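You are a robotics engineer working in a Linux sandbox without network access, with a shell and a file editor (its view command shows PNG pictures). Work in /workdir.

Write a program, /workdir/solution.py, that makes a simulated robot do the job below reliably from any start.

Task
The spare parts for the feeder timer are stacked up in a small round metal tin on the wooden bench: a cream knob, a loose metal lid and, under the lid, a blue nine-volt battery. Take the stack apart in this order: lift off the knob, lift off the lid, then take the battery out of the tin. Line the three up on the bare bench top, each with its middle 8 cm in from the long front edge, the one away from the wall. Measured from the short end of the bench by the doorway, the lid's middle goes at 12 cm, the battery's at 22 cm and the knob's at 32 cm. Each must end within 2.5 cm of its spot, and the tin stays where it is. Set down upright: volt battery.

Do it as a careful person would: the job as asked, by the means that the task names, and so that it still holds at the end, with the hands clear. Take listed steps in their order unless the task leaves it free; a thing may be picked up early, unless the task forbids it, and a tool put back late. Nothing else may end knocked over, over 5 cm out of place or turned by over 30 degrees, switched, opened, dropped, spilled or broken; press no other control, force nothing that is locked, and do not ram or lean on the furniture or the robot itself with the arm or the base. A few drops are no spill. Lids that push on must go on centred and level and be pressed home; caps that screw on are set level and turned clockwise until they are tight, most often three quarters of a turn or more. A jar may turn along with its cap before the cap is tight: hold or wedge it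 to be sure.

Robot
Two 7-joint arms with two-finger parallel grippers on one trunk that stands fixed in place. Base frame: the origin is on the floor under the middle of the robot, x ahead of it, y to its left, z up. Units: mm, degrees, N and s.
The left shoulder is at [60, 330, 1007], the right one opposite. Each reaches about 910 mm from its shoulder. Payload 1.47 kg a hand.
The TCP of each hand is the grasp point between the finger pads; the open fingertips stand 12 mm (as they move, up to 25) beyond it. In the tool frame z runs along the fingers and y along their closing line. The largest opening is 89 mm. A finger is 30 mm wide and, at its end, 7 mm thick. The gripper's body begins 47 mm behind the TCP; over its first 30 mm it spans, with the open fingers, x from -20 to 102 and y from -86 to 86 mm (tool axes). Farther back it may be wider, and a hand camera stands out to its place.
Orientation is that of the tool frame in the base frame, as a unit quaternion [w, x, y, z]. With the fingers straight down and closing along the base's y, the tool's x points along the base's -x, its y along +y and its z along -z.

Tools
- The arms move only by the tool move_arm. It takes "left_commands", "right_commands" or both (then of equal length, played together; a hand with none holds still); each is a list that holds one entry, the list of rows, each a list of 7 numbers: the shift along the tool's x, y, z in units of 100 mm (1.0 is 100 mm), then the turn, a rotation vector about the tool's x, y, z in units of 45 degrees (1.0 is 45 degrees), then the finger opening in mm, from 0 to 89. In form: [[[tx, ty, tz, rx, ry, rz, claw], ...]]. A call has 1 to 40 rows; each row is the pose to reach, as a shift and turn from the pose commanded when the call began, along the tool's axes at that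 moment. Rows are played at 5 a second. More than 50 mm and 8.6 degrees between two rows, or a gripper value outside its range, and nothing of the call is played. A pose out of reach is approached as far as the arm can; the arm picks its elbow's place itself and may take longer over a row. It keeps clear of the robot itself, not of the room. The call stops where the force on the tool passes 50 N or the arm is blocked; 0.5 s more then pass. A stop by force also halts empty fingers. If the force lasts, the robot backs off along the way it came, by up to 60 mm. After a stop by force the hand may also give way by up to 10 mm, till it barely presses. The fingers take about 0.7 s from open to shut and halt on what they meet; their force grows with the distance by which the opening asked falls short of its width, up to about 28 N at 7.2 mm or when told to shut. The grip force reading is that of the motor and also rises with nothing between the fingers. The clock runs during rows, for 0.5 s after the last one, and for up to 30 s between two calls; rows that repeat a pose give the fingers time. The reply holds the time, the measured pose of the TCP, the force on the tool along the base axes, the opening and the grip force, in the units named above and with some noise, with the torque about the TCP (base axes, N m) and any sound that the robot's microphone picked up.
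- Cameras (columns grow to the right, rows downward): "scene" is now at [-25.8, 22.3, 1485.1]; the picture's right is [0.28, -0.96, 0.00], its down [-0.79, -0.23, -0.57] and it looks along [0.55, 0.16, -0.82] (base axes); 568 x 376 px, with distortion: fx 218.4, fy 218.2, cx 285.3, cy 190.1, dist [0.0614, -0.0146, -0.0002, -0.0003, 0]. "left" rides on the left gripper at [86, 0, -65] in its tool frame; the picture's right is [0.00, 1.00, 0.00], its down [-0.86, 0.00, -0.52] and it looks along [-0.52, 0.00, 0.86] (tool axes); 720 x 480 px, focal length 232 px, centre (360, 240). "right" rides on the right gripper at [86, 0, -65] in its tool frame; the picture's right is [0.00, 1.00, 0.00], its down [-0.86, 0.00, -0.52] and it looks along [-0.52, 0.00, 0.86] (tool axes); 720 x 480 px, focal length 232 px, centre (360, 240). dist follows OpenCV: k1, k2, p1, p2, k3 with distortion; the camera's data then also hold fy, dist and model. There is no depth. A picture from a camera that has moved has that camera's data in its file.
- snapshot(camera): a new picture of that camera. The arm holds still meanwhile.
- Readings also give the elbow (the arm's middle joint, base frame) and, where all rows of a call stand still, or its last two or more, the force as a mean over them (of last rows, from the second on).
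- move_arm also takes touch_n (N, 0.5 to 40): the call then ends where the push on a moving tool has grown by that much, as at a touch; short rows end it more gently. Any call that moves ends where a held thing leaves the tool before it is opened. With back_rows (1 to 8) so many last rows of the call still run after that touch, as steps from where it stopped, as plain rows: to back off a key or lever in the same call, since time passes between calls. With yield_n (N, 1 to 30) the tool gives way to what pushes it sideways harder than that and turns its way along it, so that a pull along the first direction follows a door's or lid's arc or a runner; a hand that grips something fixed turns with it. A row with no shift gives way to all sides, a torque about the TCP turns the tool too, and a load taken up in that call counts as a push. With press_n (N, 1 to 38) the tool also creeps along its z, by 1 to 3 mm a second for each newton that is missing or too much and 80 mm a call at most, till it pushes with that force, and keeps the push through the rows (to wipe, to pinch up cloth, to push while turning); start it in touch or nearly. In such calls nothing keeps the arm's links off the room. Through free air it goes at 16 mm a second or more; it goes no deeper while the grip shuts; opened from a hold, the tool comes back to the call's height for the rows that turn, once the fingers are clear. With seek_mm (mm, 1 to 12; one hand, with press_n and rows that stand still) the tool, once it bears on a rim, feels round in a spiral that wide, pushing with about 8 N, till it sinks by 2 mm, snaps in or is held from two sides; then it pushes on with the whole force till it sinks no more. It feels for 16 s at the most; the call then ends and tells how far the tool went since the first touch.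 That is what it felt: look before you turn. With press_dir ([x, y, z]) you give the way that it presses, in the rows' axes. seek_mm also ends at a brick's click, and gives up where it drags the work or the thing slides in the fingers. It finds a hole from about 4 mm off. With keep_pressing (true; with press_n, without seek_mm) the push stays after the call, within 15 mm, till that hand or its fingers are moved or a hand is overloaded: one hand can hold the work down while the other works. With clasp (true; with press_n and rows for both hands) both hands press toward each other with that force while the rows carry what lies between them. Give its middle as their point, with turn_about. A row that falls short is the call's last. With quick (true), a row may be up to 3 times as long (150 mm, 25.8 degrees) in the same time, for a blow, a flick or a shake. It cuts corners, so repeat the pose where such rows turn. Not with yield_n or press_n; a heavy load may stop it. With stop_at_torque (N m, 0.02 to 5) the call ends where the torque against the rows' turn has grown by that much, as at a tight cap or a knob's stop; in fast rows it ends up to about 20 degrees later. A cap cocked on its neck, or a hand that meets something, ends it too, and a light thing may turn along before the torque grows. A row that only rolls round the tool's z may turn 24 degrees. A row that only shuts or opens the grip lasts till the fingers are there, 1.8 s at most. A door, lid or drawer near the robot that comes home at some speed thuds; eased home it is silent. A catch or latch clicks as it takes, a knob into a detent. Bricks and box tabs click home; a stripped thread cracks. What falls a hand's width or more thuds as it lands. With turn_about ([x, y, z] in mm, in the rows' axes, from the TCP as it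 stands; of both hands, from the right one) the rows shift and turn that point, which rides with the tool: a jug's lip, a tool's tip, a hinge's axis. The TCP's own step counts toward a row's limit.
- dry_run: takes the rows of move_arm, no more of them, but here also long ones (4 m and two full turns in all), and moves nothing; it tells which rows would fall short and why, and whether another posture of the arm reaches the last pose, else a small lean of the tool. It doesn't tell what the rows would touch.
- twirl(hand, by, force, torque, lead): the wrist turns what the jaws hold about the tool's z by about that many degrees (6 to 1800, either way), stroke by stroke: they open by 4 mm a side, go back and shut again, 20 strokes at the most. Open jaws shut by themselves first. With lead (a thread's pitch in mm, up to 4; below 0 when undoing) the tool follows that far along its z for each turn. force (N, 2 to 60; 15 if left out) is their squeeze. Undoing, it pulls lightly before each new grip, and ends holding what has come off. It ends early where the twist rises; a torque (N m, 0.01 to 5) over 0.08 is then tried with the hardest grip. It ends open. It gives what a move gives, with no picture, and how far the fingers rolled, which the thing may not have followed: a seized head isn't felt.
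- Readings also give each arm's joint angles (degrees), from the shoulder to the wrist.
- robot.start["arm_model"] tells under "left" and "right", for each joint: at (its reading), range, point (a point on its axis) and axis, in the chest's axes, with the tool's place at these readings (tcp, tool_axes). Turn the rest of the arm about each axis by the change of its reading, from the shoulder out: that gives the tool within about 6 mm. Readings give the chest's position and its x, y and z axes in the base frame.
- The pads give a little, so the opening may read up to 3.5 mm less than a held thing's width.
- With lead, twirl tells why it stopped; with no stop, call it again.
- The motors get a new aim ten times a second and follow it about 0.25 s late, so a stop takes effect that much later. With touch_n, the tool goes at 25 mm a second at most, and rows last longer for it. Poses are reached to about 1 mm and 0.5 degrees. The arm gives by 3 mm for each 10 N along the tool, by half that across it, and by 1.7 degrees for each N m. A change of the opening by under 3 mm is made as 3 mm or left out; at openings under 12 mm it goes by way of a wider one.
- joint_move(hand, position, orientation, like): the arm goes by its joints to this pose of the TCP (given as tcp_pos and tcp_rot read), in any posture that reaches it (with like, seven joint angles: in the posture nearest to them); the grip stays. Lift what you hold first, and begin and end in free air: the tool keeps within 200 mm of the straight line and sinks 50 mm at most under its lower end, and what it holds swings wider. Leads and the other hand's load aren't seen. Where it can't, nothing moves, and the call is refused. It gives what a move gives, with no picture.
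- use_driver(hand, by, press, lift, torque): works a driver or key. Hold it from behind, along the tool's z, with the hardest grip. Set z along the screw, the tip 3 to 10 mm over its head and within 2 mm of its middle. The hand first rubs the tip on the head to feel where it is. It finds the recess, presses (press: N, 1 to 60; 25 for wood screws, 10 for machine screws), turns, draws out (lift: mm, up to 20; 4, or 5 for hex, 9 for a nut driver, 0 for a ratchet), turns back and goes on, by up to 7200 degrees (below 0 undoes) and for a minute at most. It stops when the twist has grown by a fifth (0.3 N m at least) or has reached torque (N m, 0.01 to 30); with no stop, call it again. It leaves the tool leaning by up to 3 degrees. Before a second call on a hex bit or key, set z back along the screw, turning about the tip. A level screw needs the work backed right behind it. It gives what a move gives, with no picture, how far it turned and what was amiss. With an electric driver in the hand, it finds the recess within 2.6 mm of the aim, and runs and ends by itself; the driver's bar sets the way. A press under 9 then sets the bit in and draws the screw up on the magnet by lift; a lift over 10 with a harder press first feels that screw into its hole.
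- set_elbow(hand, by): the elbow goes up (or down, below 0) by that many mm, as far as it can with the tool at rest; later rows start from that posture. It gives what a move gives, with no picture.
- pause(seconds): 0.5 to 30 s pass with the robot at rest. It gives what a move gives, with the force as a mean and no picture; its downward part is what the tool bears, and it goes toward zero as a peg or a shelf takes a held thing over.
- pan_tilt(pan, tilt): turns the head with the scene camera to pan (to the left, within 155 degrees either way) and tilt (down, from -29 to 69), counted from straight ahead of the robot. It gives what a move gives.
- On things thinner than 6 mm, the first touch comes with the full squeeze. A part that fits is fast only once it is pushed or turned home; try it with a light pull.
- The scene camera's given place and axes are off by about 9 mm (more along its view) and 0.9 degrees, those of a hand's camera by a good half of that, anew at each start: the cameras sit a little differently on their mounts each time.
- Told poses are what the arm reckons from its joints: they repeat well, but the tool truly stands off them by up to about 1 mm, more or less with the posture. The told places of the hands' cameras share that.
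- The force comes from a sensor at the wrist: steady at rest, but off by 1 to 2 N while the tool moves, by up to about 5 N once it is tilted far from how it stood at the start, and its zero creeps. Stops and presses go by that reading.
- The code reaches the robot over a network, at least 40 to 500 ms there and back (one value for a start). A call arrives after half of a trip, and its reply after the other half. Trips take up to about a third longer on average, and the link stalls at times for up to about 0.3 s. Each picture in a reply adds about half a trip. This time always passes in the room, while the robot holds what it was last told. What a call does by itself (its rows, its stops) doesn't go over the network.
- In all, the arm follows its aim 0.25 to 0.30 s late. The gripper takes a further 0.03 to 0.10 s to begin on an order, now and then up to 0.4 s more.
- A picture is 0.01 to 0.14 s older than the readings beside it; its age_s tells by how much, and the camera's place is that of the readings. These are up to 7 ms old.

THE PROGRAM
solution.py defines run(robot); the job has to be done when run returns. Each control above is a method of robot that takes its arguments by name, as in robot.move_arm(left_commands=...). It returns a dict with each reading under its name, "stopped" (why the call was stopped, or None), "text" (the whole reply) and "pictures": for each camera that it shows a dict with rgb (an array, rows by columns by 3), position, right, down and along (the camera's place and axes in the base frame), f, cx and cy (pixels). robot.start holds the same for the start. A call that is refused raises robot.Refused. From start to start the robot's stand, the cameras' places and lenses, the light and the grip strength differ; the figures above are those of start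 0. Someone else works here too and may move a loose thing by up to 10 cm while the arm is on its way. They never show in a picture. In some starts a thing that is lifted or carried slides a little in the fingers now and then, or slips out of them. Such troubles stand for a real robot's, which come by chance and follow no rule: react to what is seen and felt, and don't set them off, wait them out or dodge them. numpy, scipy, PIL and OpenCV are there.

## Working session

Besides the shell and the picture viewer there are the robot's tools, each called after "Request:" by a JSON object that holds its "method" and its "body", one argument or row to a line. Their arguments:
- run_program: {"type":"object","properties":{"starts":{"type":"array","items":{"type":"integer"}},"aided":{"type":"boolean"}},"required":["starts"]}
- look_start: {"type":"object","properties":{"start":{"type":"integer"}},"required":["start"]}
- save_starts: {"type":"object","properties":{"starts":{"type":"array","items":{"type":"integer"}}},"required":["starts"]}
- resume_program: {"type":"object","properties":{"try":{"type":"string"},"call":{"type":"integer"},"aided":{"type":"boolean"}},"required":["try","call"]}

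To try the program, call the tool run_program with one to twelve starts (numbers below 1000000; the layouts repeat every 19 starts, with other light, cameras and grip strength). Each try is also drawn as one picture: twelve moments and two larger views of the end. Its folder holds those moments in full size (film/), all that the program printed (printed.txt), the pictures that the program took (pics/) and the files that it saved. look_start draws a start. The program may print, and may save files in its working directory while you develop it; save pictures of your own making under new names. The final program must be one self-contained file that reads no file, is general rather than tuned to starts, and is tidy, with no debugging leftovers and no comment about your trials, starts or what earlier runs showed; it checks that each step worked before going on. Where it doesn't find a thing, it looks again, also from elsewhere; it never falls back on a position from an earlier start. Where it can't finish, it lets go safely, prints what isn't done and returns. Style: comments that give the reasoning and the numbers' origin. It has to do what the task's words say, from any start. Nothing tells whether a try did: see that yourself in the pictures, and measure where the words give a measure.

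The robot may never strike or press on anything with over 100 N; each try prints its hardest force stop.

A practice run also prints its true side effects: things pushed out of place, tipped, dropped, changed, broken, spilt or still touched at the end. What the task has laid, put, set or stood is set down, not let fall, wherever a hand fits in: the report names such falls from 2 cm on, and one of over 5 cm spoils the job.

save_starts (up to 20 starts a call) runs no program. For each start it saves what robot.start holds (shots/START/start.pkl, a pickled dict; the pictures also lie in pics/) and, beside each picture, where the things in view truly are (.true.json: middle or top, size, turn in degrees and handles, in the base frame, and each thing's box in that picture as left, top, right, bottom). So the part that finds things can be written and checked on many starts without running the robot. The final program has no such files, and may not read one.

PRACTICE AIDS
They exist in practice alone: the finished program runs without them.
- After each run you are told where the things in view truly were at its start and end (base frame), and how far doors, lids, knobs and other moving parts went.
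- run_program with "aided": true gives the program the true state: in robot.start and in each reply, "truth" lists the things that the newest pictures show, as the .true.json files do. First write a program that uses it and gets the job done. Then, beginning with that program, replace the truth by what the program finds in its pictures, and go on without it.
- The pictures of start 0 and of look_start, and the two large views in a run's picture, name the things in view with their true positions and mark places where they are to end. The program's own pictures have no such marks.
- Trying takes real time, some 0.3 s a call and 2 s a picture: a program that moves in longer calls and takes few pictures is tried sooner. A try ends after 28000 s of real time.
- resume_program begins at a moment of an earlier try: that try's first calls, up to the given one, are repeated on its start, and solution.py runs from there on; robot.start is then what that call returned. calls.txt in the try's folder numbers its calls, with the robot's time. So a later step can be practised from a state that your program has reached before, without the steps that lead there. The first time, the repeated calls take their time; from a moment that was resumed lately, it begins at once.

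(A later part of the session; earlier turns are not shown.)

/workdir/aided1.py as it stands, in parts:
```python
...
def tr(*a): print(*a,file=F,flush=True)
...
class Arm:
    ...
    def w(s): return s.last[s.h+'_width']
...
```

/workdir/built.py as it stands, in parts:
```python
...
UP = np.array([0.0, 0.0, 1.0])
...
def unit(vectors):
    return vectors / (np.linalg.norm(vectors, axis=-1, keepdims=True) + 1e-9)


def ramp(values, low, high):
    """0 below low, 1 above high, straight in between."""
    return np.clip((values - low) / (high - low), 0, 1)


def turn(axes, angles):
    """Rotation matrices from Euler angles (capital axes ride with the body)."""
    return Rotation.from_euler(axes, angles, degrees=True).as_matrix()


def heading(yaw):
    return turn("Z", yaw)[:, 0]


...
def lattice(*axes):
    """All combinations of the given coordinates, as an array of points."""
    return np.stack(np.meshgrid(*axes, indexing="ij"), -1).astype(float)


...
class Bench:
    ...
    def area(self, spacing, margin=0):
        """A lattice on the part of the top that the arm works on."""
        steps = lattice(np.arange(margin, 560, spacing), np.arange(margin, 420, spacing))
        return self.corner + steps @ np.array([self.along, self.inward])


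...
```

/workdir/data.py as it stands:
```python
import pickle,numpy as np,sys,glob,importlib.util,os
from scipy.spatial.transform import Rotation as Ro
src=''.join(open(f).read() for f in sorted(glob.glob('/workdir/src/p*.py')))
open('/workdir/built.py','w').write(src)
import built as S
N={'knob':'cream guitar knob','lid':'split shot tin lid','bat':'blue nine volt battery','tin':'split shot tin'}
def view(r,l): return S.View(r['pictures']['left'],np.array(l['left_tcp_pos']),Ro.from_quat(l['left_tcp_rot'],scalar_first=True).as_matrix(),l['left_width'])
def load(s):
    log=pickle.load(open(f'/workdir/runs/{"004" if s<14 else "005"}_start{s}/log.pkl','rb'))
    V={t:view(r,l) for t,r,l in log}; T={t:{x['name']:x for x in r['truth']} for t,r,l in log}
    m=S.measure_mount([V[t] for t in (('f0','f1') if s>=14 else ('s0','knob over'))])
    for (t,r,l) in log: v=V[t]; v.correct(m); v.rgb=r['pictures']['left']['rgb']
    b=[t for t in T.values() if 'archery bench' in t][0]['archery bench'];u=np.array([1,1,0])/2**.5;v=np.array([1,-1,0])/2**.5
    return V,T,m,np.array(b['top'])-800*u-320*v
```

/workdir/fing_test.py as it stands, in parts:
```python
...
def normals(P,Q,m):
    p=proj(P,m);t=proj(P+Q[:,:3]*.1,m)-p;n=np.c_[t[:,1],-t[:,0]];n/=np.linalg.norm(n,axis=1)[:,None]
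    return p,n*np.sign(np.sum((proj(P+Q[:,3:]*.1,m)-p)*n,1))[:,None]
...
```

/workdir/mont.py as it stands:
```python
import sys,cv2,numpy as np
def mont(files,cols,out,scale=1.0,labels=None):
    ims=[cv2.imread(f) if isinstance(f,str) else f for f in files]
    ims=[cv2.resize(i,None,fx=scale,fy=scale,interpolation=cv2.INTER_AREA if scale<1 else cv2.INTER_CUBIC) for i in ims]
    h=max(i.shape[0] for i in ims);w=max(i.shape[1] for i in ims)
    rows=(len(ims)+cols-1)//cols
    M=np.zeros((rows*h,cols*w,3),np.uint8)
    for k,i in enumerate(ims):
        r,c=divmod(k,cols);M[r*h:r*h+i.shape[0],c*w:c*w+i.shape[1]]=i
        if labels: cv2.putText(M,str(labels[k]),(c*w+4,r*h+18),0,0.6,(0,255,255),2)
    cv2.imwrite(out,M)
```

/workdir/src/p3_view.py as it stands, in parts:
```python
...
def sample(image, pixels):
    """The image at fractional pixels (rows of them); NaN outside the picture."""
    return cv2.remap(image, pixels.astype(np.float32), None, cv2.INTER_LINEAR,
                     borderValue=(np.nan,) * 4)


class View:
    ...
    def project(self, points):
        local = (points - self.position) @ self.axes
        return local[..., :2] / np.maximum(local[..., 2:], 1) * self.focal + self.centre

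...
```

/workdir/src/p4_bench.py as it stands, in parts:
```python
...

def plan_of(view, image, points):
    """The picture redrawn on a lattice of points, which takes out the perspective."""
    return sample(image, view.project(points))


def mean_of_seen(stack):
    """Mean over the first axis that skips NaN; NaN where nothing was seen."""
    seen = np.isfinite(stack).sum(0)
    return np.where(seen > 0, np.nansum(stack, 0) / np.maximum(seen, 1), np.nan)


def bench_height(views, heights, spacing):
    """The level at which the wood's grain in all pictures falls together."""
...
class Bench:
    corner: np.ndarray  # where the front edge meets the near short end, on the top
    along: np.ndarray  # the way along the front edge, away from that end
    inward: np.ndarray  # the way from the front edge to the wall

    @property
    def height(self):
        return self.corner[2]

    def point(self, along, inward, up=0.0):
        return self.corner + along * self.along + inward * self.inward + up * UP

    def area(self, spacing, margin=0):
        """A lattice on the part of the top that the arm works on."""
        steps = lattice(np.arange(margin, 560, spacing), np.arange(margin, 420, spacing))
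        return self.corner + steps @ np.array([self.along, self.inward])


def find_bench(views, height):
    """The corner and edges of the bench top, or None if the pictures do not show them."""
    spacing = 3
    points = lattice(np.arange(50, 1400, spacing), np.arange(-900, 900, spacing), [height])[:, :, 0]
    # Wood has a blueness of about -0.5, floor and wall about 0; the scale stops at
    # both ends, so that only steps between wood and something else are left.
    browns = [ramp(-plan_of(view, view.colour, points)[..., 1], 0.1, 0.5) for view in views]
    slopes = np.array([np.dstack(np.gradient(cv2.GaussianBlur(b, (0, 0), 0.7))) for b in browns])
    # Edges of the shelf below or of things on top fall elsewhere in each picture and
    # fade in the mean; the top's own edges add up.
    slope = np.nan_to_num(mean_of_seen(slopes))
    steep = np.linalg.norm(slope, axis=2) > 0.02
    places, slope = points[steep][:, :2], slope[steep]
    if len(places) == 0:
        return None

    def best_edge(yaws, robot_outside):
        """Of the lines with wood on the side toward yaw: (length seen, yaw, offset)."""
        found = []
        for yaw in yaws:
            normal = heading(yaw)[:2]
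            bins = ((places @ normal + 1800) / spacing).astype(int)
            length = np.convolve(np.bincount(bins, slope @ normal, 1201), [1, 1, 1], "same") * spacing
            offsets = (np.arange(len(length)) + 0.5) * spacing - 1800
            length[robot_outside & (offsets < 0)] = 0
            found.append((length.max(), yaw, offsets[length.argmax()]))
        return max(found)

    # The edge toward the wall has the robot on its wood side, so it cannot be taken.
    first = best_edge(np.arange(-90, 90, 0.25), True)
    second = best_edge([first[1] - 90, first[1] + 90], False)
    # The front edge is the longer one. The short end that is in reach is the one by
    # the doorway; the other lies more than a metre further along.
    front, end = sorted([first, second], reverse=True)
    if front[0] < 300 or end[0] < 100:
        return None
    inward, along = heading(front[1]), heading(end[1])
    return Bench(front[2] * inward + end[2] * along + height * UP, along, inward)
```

```bash
cd /workdir && python - <<'E'
s=open('src/p4_bench.py').read()
a=s.index('def find_bench')
s=s[:a]+'''def find_bench(views, height):
    """The corner and edges of the bench top, or None if the pictures do not show them."""
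    spacing = 3
    points = lattice(np.arange(50, 1400, spacing), np.arange(-900, 900, spacing), [height])[:, :, 0]
    blueness = np.array([plan_of(view, view.colour, points)[..., 1] for view in views])
    if np.sum(blueness < BROWN) < 1000:
        return None
    # Floor and wall are about 0.45 bluer than the wood. The scale stops short of both,
    # so that only the steps between wood and something else are left.
    wood = np.median(blueness[blueness < BROWN])
    woods = 1 - ramp(blueness - wood, 0.1, 0.4)
    # Edges of the shelf below or of things on top fall elsewhere in each picture and
    # fade in the mean; the top's own edges add up.
    slopes = np.array([np.dstack(np.gradient(cv2.GaussianBlur(w, (0, 0), 0.7))) for w in woods])
    slope = np.nan_to_num(mean_of_seen(slopes))
    steep = np.linalg.norm(slope, axis=2) > 0.02
    places, slope = points[steep][:, :2], slope[steep]

    def best_edge(yaws, robot_outside):
        """Of the lines with wood on the side toward yaw: (length seen, yaw, offset)."""
        found = []
        for yaw in yaws:
            normal = heading(yaw)[:2]
            bins = ((places @ normal + 1800) / spacing).astype(int)
            length = np.convolve(np.bincount(bins, slope @ normal, 1201), [1, 1, 1], "same") * spacing
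            offsets = (np.arange(len(length)) + 0.5) * spacing - 1800
            length[robot_outside & (offsets < 0)] = 0
            found.append((length.max(), yaw, offsets[length.argmax()]))
        return max(found)

    # The edge along the wall has the robot on its wood side, so it cannot be taken.
    _, yaw, offset = best_edge(np.arange(-90, 90, 0.25), True)
    length, other_yaw, other_offset = best_edge([yaw - 90, yaw + 90], False)
    if length < 100:
        return None
    corner = offset * heading(yaw) + other_offset * heading(other_yaw) + height * UP

    def wood_along(bench):
        """How much wood is seen in a strip just inside the supposed front edge."""
        local = (points - corner) @ np.array([bench.along, bench.inward]).T
        strip = (local[..., 0] > 0) & (local[..., 1] > 10) & (local[..., 1] < 100)
        return np.nansum(mean_of_seen(woods)[strip])

    # The front edge is the longer one. The short end that is in reach is the one by
    # the doorway; the other lies more than a metre further along.
    return max(Bench(corner, heading(yaw), heading(other_yaw)),
               Bench(corner, heading(other_yaw), heading(yaw)), key=wood_along)


'''
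s=s.replace('''def plan_of''','''BROWN = -0.25  # blueness half way between the wood's (about -0.5) and a neutral grey's


def plan_of''',1).replace('< -0.25','< BROWN')
open('src/p4_bench.py','w').write(s)
E
cat > /tmp/a.py <<'E'
import sys,time;sys.path.insert(0,'/workdir')
from data import *
for s in range(14,26):
    V,T,m,c=load(s);t=time.time()
    A=[V['f0'],V['f1']];B=A+[V['o0'],V['o1'],V['o2']]
    z=S.bench_height(A,np.arange(600,1080,4),4)
    b=S.find_bench(A,z);b2=S.find_bench(A,880);b3=S.find_bench(B,880)
    f=lambda b:((b.corner-c).round(1),round(np.degrees(np.arctan2(b.along[1],b.along[0])),2),max(np.linalg.norm(b.point(U,80)-c-np.array([U+80,U-80,0])/2**.5) for U in(120,320)).round(1)) if b else [None]
    print(s,*f(b),'|',*f(b2),'|',*f(b3),round(time.time()-t,1))
E
python /tmp/a.py
```

```text
14 [3.3 1.7 4. ] 45.25 5.6 | [ 3.4 -1.3  0. ] 45.5 3.1 | [ 3.4 -1.3  0. ] 45.5 3.1 0.8
15 [-4.2  6.5  0. ] 44.75 7.1 | [-4.2  6.5  0. ] 44.75 7.1 | [0.  2.2 0. ] 44.75 1.6 0.8
16 [2.4 0.4 0. ] 45.25 2.5 | [2.4 0.4 0. ] 45.25 2.5 | [ 0.3 -1.7  0. ] 45.25 1.1 0.7
17 [ 3.4 -2.6  0. ] 45.25 3.8 | [ 3.4 -2.6  0. ] 45.25 3.8 | [3.3 0.4 0. ] 45.0 3.4 0.9
18 [-1.8  7.1 -4. ] 45.25 9.6 | [-2.1 12.8  0. ] 44.75 12.4 | [2.3 5.7 0. ] 45.0 6.2 0.8
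19 [-8.3  4.7  0. ] 45.0 9.5 | [-8.3  4.7  0. ] 45.0 9.5 | [-1.9  1.   0. ] 44.75 1.8 0.8
20 [2.3 3.6 4. ] 45.0 5.8 | [0.2 1.5 0. ] 45.0 1.5 | [0.2 1.5 0. ] 45.0 1.5 0.8
21 [1.2 0.1 0. ] 44.5 3.6 | [1.2 0.1 0. ] 44.5 3.6 | [ 1.2 -3.   0. ] 44.75 4.6 0.9
22 [-4.2  6.5  0. ] 44.75 7.1 | [-4.2  6.5  0. ] 44.75 7.1 | [2.  2.9 0. ] 44.5 3.5 0.8
23 [-6.1  1.3  0. ] 45.5 8.5 | [-6.1  1.3  0. ] 45.5 8.5 | [0.2 0.4 0. ] 45.0 0.5 0.7
24 [2.4 0.4 0. ] 45.25 2.5 | [2.4 0.4 0. ] 45.25 2.5 | [2.3 3.6 0. ] 45.0 4.3 0.9
25 [ 3.3 -0.8  0. ] 44.75 4.6 | [ 3.3 -0.8  0. ] 44.75 4.6 | [1.2 1.3 0. ] 44.75 2.0 0.8
```

```bash
cd /workdir && sed -i "s/b2=S.find_bench(A,880)/b2=S.find_bench(B[2:],880)/; s/b3=S.find_bench(B,880)/b3=S.find_bench(B[2:]+[V['stack0'],V['stack1'],V['stack2']],880)/" /tmp/a.py && python /tmp/a.py | cut -d'|' -f2-
```

```text
 [ 3.4 -1.3  0. ] 45.5 3.1 | [ 3.4 -1.3  0. ] 45.5 3.1 0.9
 [0.  2.2 0. ] 44.75 1.6 | [0.  2.2 0. ] 44.75 1.6 0.8
 [ 0.3 -1.7  0. ] 45.25 1.1 | [ 0.3 -1.7  0. ] 45.25 1.1 0.9
 [ 1.2 -1.7  0. ] 45.0 2.1 | [ 1.2 -1.7  0. ] 45.0 2.1 0.9
 [-6.2 -2.8  0. ] 45.0 6.8 | [-6.2 -2.8  0. ] 45.0 6.8 0.8
 [0.2 3.1 0. ] 44.75 2.5 | [0.2 3.1 0. ] 44.75 2.5 0.8
 [ 0.3 -1.7  0. ] 45.25 1.1 | [ 0.3 -1.7  0. ] 45.25 1.1 0.9
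 [ 3.3 -0.8  0. ] 44.75 4.6 | [3.4 2.2 0. ] 44.5 4.8 0.8
 [2.  2.9 0. ] 44.5 3.5 | [2.  2.9 0. ] 44.5 3.5 0.8
 [2.3 2.5 0. ] 45.0 3.4 | [2.3 2.5 0. ] 45.0 3.4 0.9
 [0.2 1.5 0. ] 45.0 1.5 | [0.2 1.5 0. ] 45.0 1.5 0.9
 [1.2 1.3 0. ] 44.75 2.0 | [1.2 1.3 0. ] 44.75 2.0 0.7
```

```bash
cd /workdir && cat > /tmp/a.py <<'E'
import sys,time;sys.path.insert(0,'/workdir')
from data import *
from mont import mont
import cv2
ims=[];lab=[]
u=np.array([1,1,0])/2**.5;v_=np.array([1,-1,0])/2**.5
for s,ts in ((16,(('knob0','knob'),('bat0','bat'))),(17,(('stack1','knob'),('bat0','bat'))),(19,(('knob2','knob'),('bat0','bat'))),(21,(('knob0','knob'),('bat2','bat'))),(23,(('knob2','knob'),('lid0','lid'))),(25,(('bat over','bat'),('lid1','lid')))):
    V,T,m,c=load(s);b=S.Bench(c,u,v_)
    for t,key in ts:
        v=V[t];w=np.nanmedian(S.sample(v.colour,v.project(b.area(10))),(0,1));x,y=v.project(np.array(T[t][N[key]]['centre'])).astype(int)
        A=(v.colour-w)[y-60:y+60,x-60:x+60]
        cm=lambda a,lo,hi:cv2.applyColorMap(np.uint8(np.nan_to_num(S.ramp(a,lo,hi))*255),cv2.COLORMAP_TURBO)
        ims+=[v.rgb[y-60:y+60,x-60:x+60,::-1].copy(),cm(A[...,0],-1,1),cm(A[...,1],0,2 if key=='bat' else 1),cm(A[...,2],-.4,.4)];lab+=[f'{s}{t}','','','']
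mont(ims,8,'v/a.png',1.5,lab)
E
python /tmp/a.py
```

```text
(no output)
```

View /workdir/v/a.png

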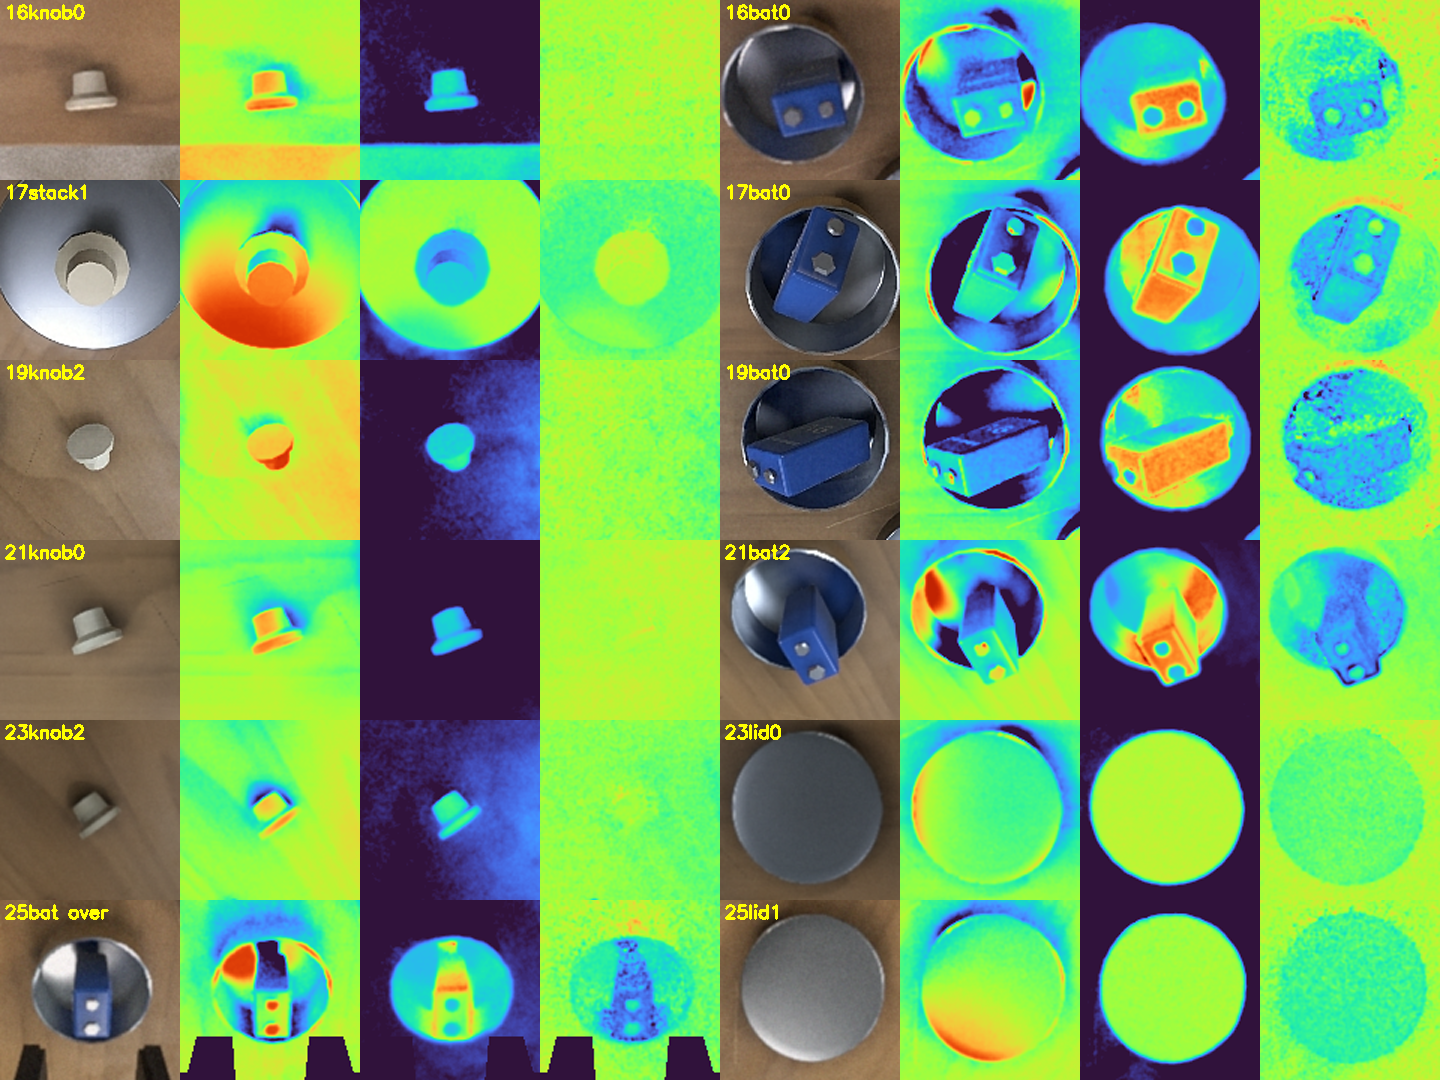

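```bash
cd /workdir && cat > /tmp/a.py <<'E'
import sys,time;sys.path.insert(0,'/workdir')
from data import *
u=np.array([1,1,0])/2**.5;v_=np.array([1,-1,0])/2**.5
a=np.radians(np.arange(0,360,30));U=np.stack([np.cos(a),np.sin(a),0*a],-1)[None]
for s in range(14,26):
    V,T,m,c=load(s);b=S.Bench(c,u,v_);k=np.array(T['f1'][N['tin']]['centre'])*[1,1,0]
    W=np.concatenate([S.sample(V[t].colour,V[t].project(b.area(10))).reshape(-1,3) for t in('o0','o1','o2')]);W=W[W[:,1]<S.BROWN];w=np.median(W,0)
    f=lambda t,X:(np.nanmedian(S.sample(V[t].colour,V[t].project(X)),(0,1))-w)
    ts=('f1','o0','o2','stack0','stack2')
    np.set_printoptions(precision=2,suppress=True,linewidth=200)
    print(s,w,np.percentile(W[:,1]-w[1],[10,90,98]),'knobC',np.array([f(t,k+U*3+[0,0,947])[1] for t in ts]),'L',np.array([f(t,k+U*3+[0,0,947])[0] for t in ts[1:4]]),'lid',np.array([f(t,k+U*24+[0,0,932])[1] for t in ts]))
E
python /tmp/a.py
```

```text
14 [ 4.64 -0.5   0.05] [-0.1   0.14  0.19] knobC [0.38 0.38 0.38 0.38 0.38] L [0.59 0.57 0.4 ] lid [0.53 0.57 0.62 0.62 0.57]
15 [ 4.9  -0.45  0.1 ] [-0.1   0.15  0.19] knobC [0.36 0.38 0.38 0.36 0.37] L [0.51 0.6  0.55] lid [0.51 0.58 0.6  0.61 0.59]
16 [ 4.76 -0.53  0.  ] [-0.1   0.13  0.2 ] knobC [0.37 0.36 0.36 0.37 0.37] L [0.59 0.56 0.56] lid [0.5  0.57 0.6  0.62 0.58]
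17 [ 4.76 -0.48  0.06] [-0.1   0.16  0.2 ] knobC [0.36 0.37 0.37 0.37 0.37] L [0.65 0.53 0.53] lid [0.52 0.56 0.6  0.61 0.58]
18 [ 4.73 -0.52  0.05] [-0.1   0.13  0.19] knobC [0.36 0.37 0.37 0.37 0.37] L [0.57 0.58 0.51] lid [0.49 0.56 0.61 0.63 0.58]
19 [ 4.81 -0.42  0.07] [-0.09  0.13  0.16] knobC [0.39 0.38 0.38 0.38 0.39] L [0.57 0.57 0.52] lid [0.51 0.6  0.61 0.63 0.59]
20 [ 4.7  -0.46  0.08] [-0.1   0.14  0.19] knobC [0.37 0.37 0.37 0.37 0.37] L [0.56 0.56 0.5 ] lid [0.55 0.6  0.62 0.63 0.6 ]
21 [ 4.75 -0.41  0.07] [-0.09  0.11  0.15] knobC [0.37 0.37 0.37 0.37 0.37] L [0.58 0.53 0.47] lid [0.55 0.6  0.62 0.63 0.59]
22 [ 4.74 -0.48  0.1 ] [-0.09  0.14  0.2 ] knobC [0.38 0.38 0.37 0.38 0.37] L [0.64 0.59 0.55] lid [0.56 0.58 0.61 0.61 0.58]
23 [ 4.58 -0.48  0.08] [-0.1   0.13  0.17] knobC [0.38 0.38 0.38 0.38 0.37] L [0.62 0.62 0.42] lid [0.53 0.57 0.62 0.63 0.58]
24 [ 4.78 -0.47  0.07] [-0.1   0.14  0.19] knobC [0.37 0.37 0.37 0.37 0.37] L [0.6  0.57 0.53] lid [0.52 0.57 0.59 0.61 0.58]
25 [ 4.84 -0.58  0.11] [-0.1   0.15  0.21] knobC [0.37 0.38 0.37 0.36 0.38] L [0.53 0.55 0.46] lid [0.53 0.57 0.6  0.6  0.57]
```

```bash
cd /workdir && cat > src/p5_parts.py <<'E'
# ------------------------------------------------------------------ the parts

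class Shape:
    """Upright prisms, as points on their edges and faces. The origin is the part's middle.

    Each prism is (corners of its outline counter-clockwise, bottom, top). An outline
    of more than four corners stands for a circle, whose sides meet without a crease.
    """

    def __init__(self, prisms, spacing):
        def spread(start, end):
            count = max(1, round(np.linalg.norm(end - start) / spacing))
            return start + np.outer(np.arange(count) + 0.5, end - start) / count, (end - start) / count

        edges, faces, corners = [], [], []
        for outline, bottom, top in prisms:
            ring = np.c_[outline, np.zeros(len(outline))]
            sides = np.roll(ring, -1, 0) - ring
            outward = unit(np.cross(sides, UP))
            corners += [ring + bottom * UP, ring + top * UP]
            for i, (corner, side, normal) in enumerate(zip(ring, sides, outward)):
                low, high = corner + bottom * UP, corner + top * UP
                lines = [(low, low + side, normal, -UP, top - bottom), (high, high + side, UP, normal, top - bottom)]
                if top - bottom > 1:
                    lines.append((low, high, outward[i - 1], normal, 17 if len(ring) == 4 else 0))
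                for start, end, left, right, crease in lines:
                    points, step = spread(start, end)
                    edges += [(point, step, left, right, crease) for point in points]
                points, step = spread(low, low + side)
                for point in points:
                    rungs, rise = spread(point, point + high - low)
                    area = np.linalg.norm(np.cross(step, rise))
                    faces += [(rung, normal * area) for rung in rungs]
                    # Caps are sampled near the rim: the middle may carry a knob or terminals.
                    area = np.linalg.norm(step) * (corner @ normal) / 2
                    inset = point * [0.8, 0.8, 0]
                    faces += [(inset + top * UP, UP * area), (inset + bottom * UP, -UP * area)]
        self.edges, self.steps, self.lefts, self.rights, self.creases = (
            np.array(column, np.float32) for column in zip(*edges))
        self.faces, self.areas = (np.array(column, np.float32) for column in zip(*faces))
        self.corners = np.vstack(corners)


def circle(diameter, corners):
    return diameter / 2 * np.array([heading(yaw)[:2] for yaw in np.arange(corners) * 360 / corners])


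@dataclass(eq=False)
class Part:
    name: str
    size: tuple  # along its own x, y and z, where z is up when it is upright
    shape: Shape  # what shows in its own colour
    blueness: tuple  # above the wood's: from where to where it fades in, and out again
    rests: list  # (tilt, spin about its own z) in which it can lie still on a flat top
    girth: float  # the length of its outline, roughly, from any side
    spot: float = None  # where it belongs: this far from the short end of the bench

    def likeness(self, colour):
        """0 to 1 for each pixel: how well its colour (relative to the wood's) suits the part."""
        rise, fall = self.blueness[:2], self.blueness[2:]
        return ramp(colour[..., 1], *rise) * (1 - ramp(colour[..., 1], *fall))


# Sizes and colours are measured on the parts. The sides of lid and tin mirror the
# wood, so only the lid's top and the tin's mouth show as metal. A nine-volt battery
# is a standard size.
KNOB = Part("knob", (22, 22, 15), Shape([(circle(22, 14), -7.5, -5), (circle(12, 10), -5, 7.5)], 6),
            (0.17, 0.29, 0.43, 0.53), [(0, 0), (111, 0), (180, 0)], 70, spot=320)
LID = Part("lid", (66, 66, 13), Shape([(circle(65.9, 28), 6.4, 6.5)], 8),
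           (0.25, 0.5, 0.8, 1.1), [(0, 0)], 190, spot=120)
BATTERY = Part("battery", (26, 17, 45), Shape([([(13, 8.5), (-13, 8.5), (-13, -8.5), (13, -8.5)], -22.5, 22.5)], 6),
               (0.8, 1.4, 8, 9), [(0, 0), (90, 0), (90, 90)], 120, spot=220)
TIN = Part("tin", (60, 60, 30), Shape([(circle(60, 28), 14.9, 15)], 8),
           (0.2, 0.5, 8, 9), [(0, 0)], 175)


@dataclass
class Pose:
    middle: np.ndarray
    axes: np.ndarray
    score: float = 0.0

    @property
    def tilt(self):
        return float(np.degrees(np.arccos(np.clip(self.axes[2, 2], -1, 1))))


def depth_below(part, axes):
    """How far the part's lowest point lies under its middle, for one or many orientations."""
    upward = axes[..., 2, :]
    if part in (LID, TIN):
        return part.size[0] / 2 * np.linalg.norm(upward[..., :2], axis=-1) + part.size[2] / 2 * abs(upward[..., 2])
    return np.max(-upward @ part.shape.corners.T, -1)


def match(part, view, image, middles, axes, gap):
    """How well the part, in each of the given poses, explains a picture.

    It gains where its outline runs between its colour and another, and where any of
    its edges lies on a step in the picture; it loses where its faces cover the wrong
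    colour. gap is how far to both sides of an edge the picture is read, in mm.
    """
    shape = part.shape
    to_camera = (axes.transpose(0, 2, 1) @ view.axes).astype(np.float32)
    middles = ((middles - view.position) @ view.axes).astype(np.float32)[:, None]
    lens = -middles @ to_camera.transpose(0, 2, 1)  # the camera, in the part's own axes
    distance = np.linalg.norm(lens, axis=2)

    def pixels(points):
        local = points @ to_camera + middles
        return local[..., :2] / np.maximum(local[..., 2:], 1) * view.focal + view.centre.astype(np.float32)

    def facing(points, normals):
        return (lens[:, 0] @ normals.T - np.sum(points * normals, 1)) / distance

    left, right = facing(shape.edges, shape.lefts), facing(shape.edges, shape.rights)
    # The normal of the plane through the lens and an edge is that edge's normal in the picture.
    across = (np.cross(shape.steps, shape.edges - lens) @ to_camera)[..., :2] / distance[..., None]
    length = np.linalg.norm(across, axis=2)
    reach = across * (gap * view.focal / (middles[..., 2] * length + 1e-6))[..., None]
    at = pixels(shape.edges)
    step = sample(image, at + reach) - sample(image, at - reach)
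    # A step of 0.3 in log light or of 0.15 in blueness is a plain edge.
    sharp = np.tanh(abs(step[..., 1]) / 0.3 + abs(step[..., 2]) / 0.15)
    outline = np.sign(left) / 2 - np.sign(right) / 2
    # A crease next to a face seen edge-on would count the outline a second time.
    crease = ramp(np.minimum(left, right) * shape.creases, gap, 2 * gap)
    gain = np.nansum(length * (0.6 * outline * step[..., 0] + 0.4 * (abs(outline) + crease) * sharp), 1)

    shown = np.maximum(facing(shape.faces, shape.areas), 0)
    wrong = np.nansum(shown * (1 - sample(image, pixels(shape.faces))[..., 0]), 1) / shown.sum(1)
    return gain / part.girth - 0.5 * wrong


def fit(part, views, bench, middles, axes, freedom, spread):
    """The pose that best explains the pictures, improved from the given ones by trial.

    freedom tells, for each starting pose, which of its shifts along and turns about
    the base's x, y and z may change; spread is how far off they may be.
    """
    images = []
    for view in views:
        colour = view.colour - bench.wood
        images.append(np.dstack([part.likeness(colour), colour[..., :2]]))
    random = np.random.default_rng(0)
    # Many poses get a few wide trials, and ever fewer get ever more and finer ones.
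    for size, kept in zip(np.geomspace(spread, 0.2, 26), [len(middles)] * 6 + [16] * 8 + [4] * 12):
        middles, axes, freedom = middles[:kept], axes[:kept], freedom[:kept]
        count, trials = len(middles), int(np.clip(500 / len(middles), 12, 60))
        change = random.normal(0, size / 2, (count, trials, 6)) * freedom[:, None]
        change[:, 0] = 0
        turns = Rotation.from_rotvec(change[..., 3:].reshape(-1, 3) * 2 / max(part.size)).as_matrix()
        middles = (middles[:, None] + change[..., :3]).reshape(-1, 3)
        axes = turns @ np.repeat(axes, trials, 0)
        # Nothing can lie in the bench top.
        middles[:, 2] = np.maximum(middles[:, 2], bench.height - 1 + depth_below(part, axes))
        scores = np.mean([match(part, view, image, middles, axes, 1 + size / 3)
                          for view, image in zip(views, images)], 0).reshape(count, trials)
        scores -= 0.04 * freedom[:, 3:4]  # a part rests flat unless the pictures clearly say otherwise
        order = np.argsort(-scores.max(1))
        best = order * trials + scores.argmax(1)[order]
        middles, axes, freedom = middles[best], axes[best], freedom[order]
    return Pose(middles[0], axes[0], float(scores.max()))


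def locate(part, views, bench, near, spread=8):
    """The part's pose near a point: resting on any of its sides, or leaning on something."""
    starts = [(rest, 0) for rest in part.rests]
    if part is not TIN:
        starts += [((45 if part is BATTERY else 25, spin), 1) for _, spin in part.rests[-2:]]
    angles, freedom = [], []
    for (tilt, spin), leaning in starts:
        for yaw in range(0, 360, 30):
            angles.append((yaw, tilt, spin))
            freedom.append((1, 1, 1, leaning, leaning, 1))
    middles = np.tile(near, (len(angles), 1))
    return fit(part, views, bench, middles, turn("ZYZ", angles), np.array(freedom), spread)


E
python - <<'E'
s=open('/workdir/src/p4_bench.py').read()
s=s.replace('''to the wall

''','''to the wall
    wood: np.ndarray = None  # the top's colour, against which all others are judged

''',1)
open('/workdir/src/p4_bench.py','w').write(s)
s=open('/workdir/data.py').read()
s+='''
import cv2
PART={'knob':S.KNOB,'lid':S.LID,'bat':S.BATTERY,'tin':S.TIN}
def bench(V,c):
    b=S.Bench(c,np.array([1,1,0])/2**.5,np.array([1,-1,0])/2**.5)
    W=np.concatenate([S.sample(V[t].colour,V[t].project(b.area(10))).reshape(-1,3) for t in(('o0','o1','o2') if 'o0' in V else ('s1','s2','survey'))]);b.wood=np.median(W[W[:,1]<S.BROWN],0).astype(np.float32);return b
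def draw(v,part,pose,half=55,k=2):
    x,y=np.clip(v.project(pose.middle).astype(int),half,[720-half,480-half]);im=cv2.resize(v.rgb[y-half:y+half,x-half:x+half,::-1],None,fx=k,fy=k,interpolation=cv2.INTER_CUBIC)
    sh=part.shape;o=(v.position-pose.middle)@pose.axes;vis=(np.sum((o-sh.edges)*sh.lefts,1)>0).astype(int)+(np.sum((o-sh.edges)*sh.rights,1)>0)
    for p in (v.project(pose.middle+sh.edges[(vis==1)|((vis==2)&(sh.creases>0))]@pose.axes.T)-[x-half,y-half]+.5)*k-.5: cv2.circle(im,tuple(np.round(p).astype(int)),1,(0,0,255),-1)
    p=(v.project(pose.middle+pose.axes[:,2]*part.size[2]/2)-[x-half,y-half]+.5)*k;cv2.circle(im,tuple(np.round(p).astype(int)),2,(0,255,0),-1)
    return im
'''
open('/workdir/data.py','w').write(s)
E
cat > t_fit.py <<'E'
import sys,time;sys.path.insert(0,'/workdir')
from data import *
from mont import mont
np.set_printoptions(precision=1,suppress=True,linewidth=200)
rng=np.random.default_rng(1);ims=[];lab=[]
key,tag=sys.argv[1:3]
for s in range(14,26):
    V,T,m,c=load(s);b=bench(V,c)
    W=[V[tag+str(i)] for i in range(3)];tr=T[tag+'0'].get(N[key])
    if tr is None or tr['centre'][2]<870: continue
    t=time.time();p=S.locate(PART[key],W,b,np.array(tr['centre'])+rng.normal(0,4,3))
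    print(s,p.middle-tr['centre'],'tilt',round(p.tilt),tr['tilt'],'score %.2f'%p.score,'t %.1f'%(time.time()-t))
    ims+=[draw(w,PART[key],p,40 if key=='knob' else 60,3 if key=='knob' else 2) for w in W];lab+=[s,'','']
mont(ims,6,'v/a.png',1,lab)
E
python t_fit.py bat bat; cp v/a.png v/b.png; python t_fit.py knob knob
```

```text
14 [ 0.8  0.7 -0.5] tilt 0 0 score 0.39 t 0.3
15 [-1.3 -0.6  1. ] tilt 90 90 score 0.70 t 0.3
16 [0.7 1.2 0.1] tilt 0 0 score 0.44 t 0.3
17 [ 0.6  2.2 -1.2] tilt 43 41 score 0.67 t 0.3
18 [-1.6  0.2  0.2] tilt 90 90 score 0.67 t 0.3
19 [-0.2  1.  -0.2] tilt 50 51 score 0.73 t 0.3
20 [-4.1  1.7  9.7] tilt 48 0 score 0.41 t 0.3
21 [-2.7  2.7  2.6] tilt 56 0 score 0.44 t 0.3
22 [-0.9 -2.7  5.3] tilt 63 0 score 0.37 t 0.3
23 [ 0.6  1.2 -1. ] tilt 90 90 score 0.78 t 0.3
24 [1.1 1.2 0.1] tilt 0 0 score 0.44 t 0.3
25 [4.8 4.1 0.4] tilt 19 0 score 0.37 t 0.3
15 [-0.8 -0.4  8.9] tilt 0 0 score 0.99 t 0.3
16 [ 1.5 -0.3  2.1] tilt 111 111 score 0.83 t 0.3
17 [-0.2 -0.5 17.4] tilt 0 180 score 0.87 t 0.3
18 [-2.8 -1.6  6.9] tilt 111 111 score 0.75 t 0.3
19 [-0.5  1.1  2. ] tilt 111 111 score 0.86 t 0.3
20 [-0.3 -0.2 16.7] tilt 0 180 score 0.86 t 0.3
21 [ 1.  -0.3  1.4] tilt 111 111 score 0.88 t 0.3
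22 [-2.1  0.2  2.7] tilt 111 111 score 0.88 t 0.3
23 [-1.5  1.2  1.5] tilt 111 111 score 0.85 t 0.3
24 [-0.   2.   2.3] tilt 111 111 score 0.70 t 0.3
25 [-0.2 -0.8  7.5] tilt 0 0 score 1.01 t 0.3
```

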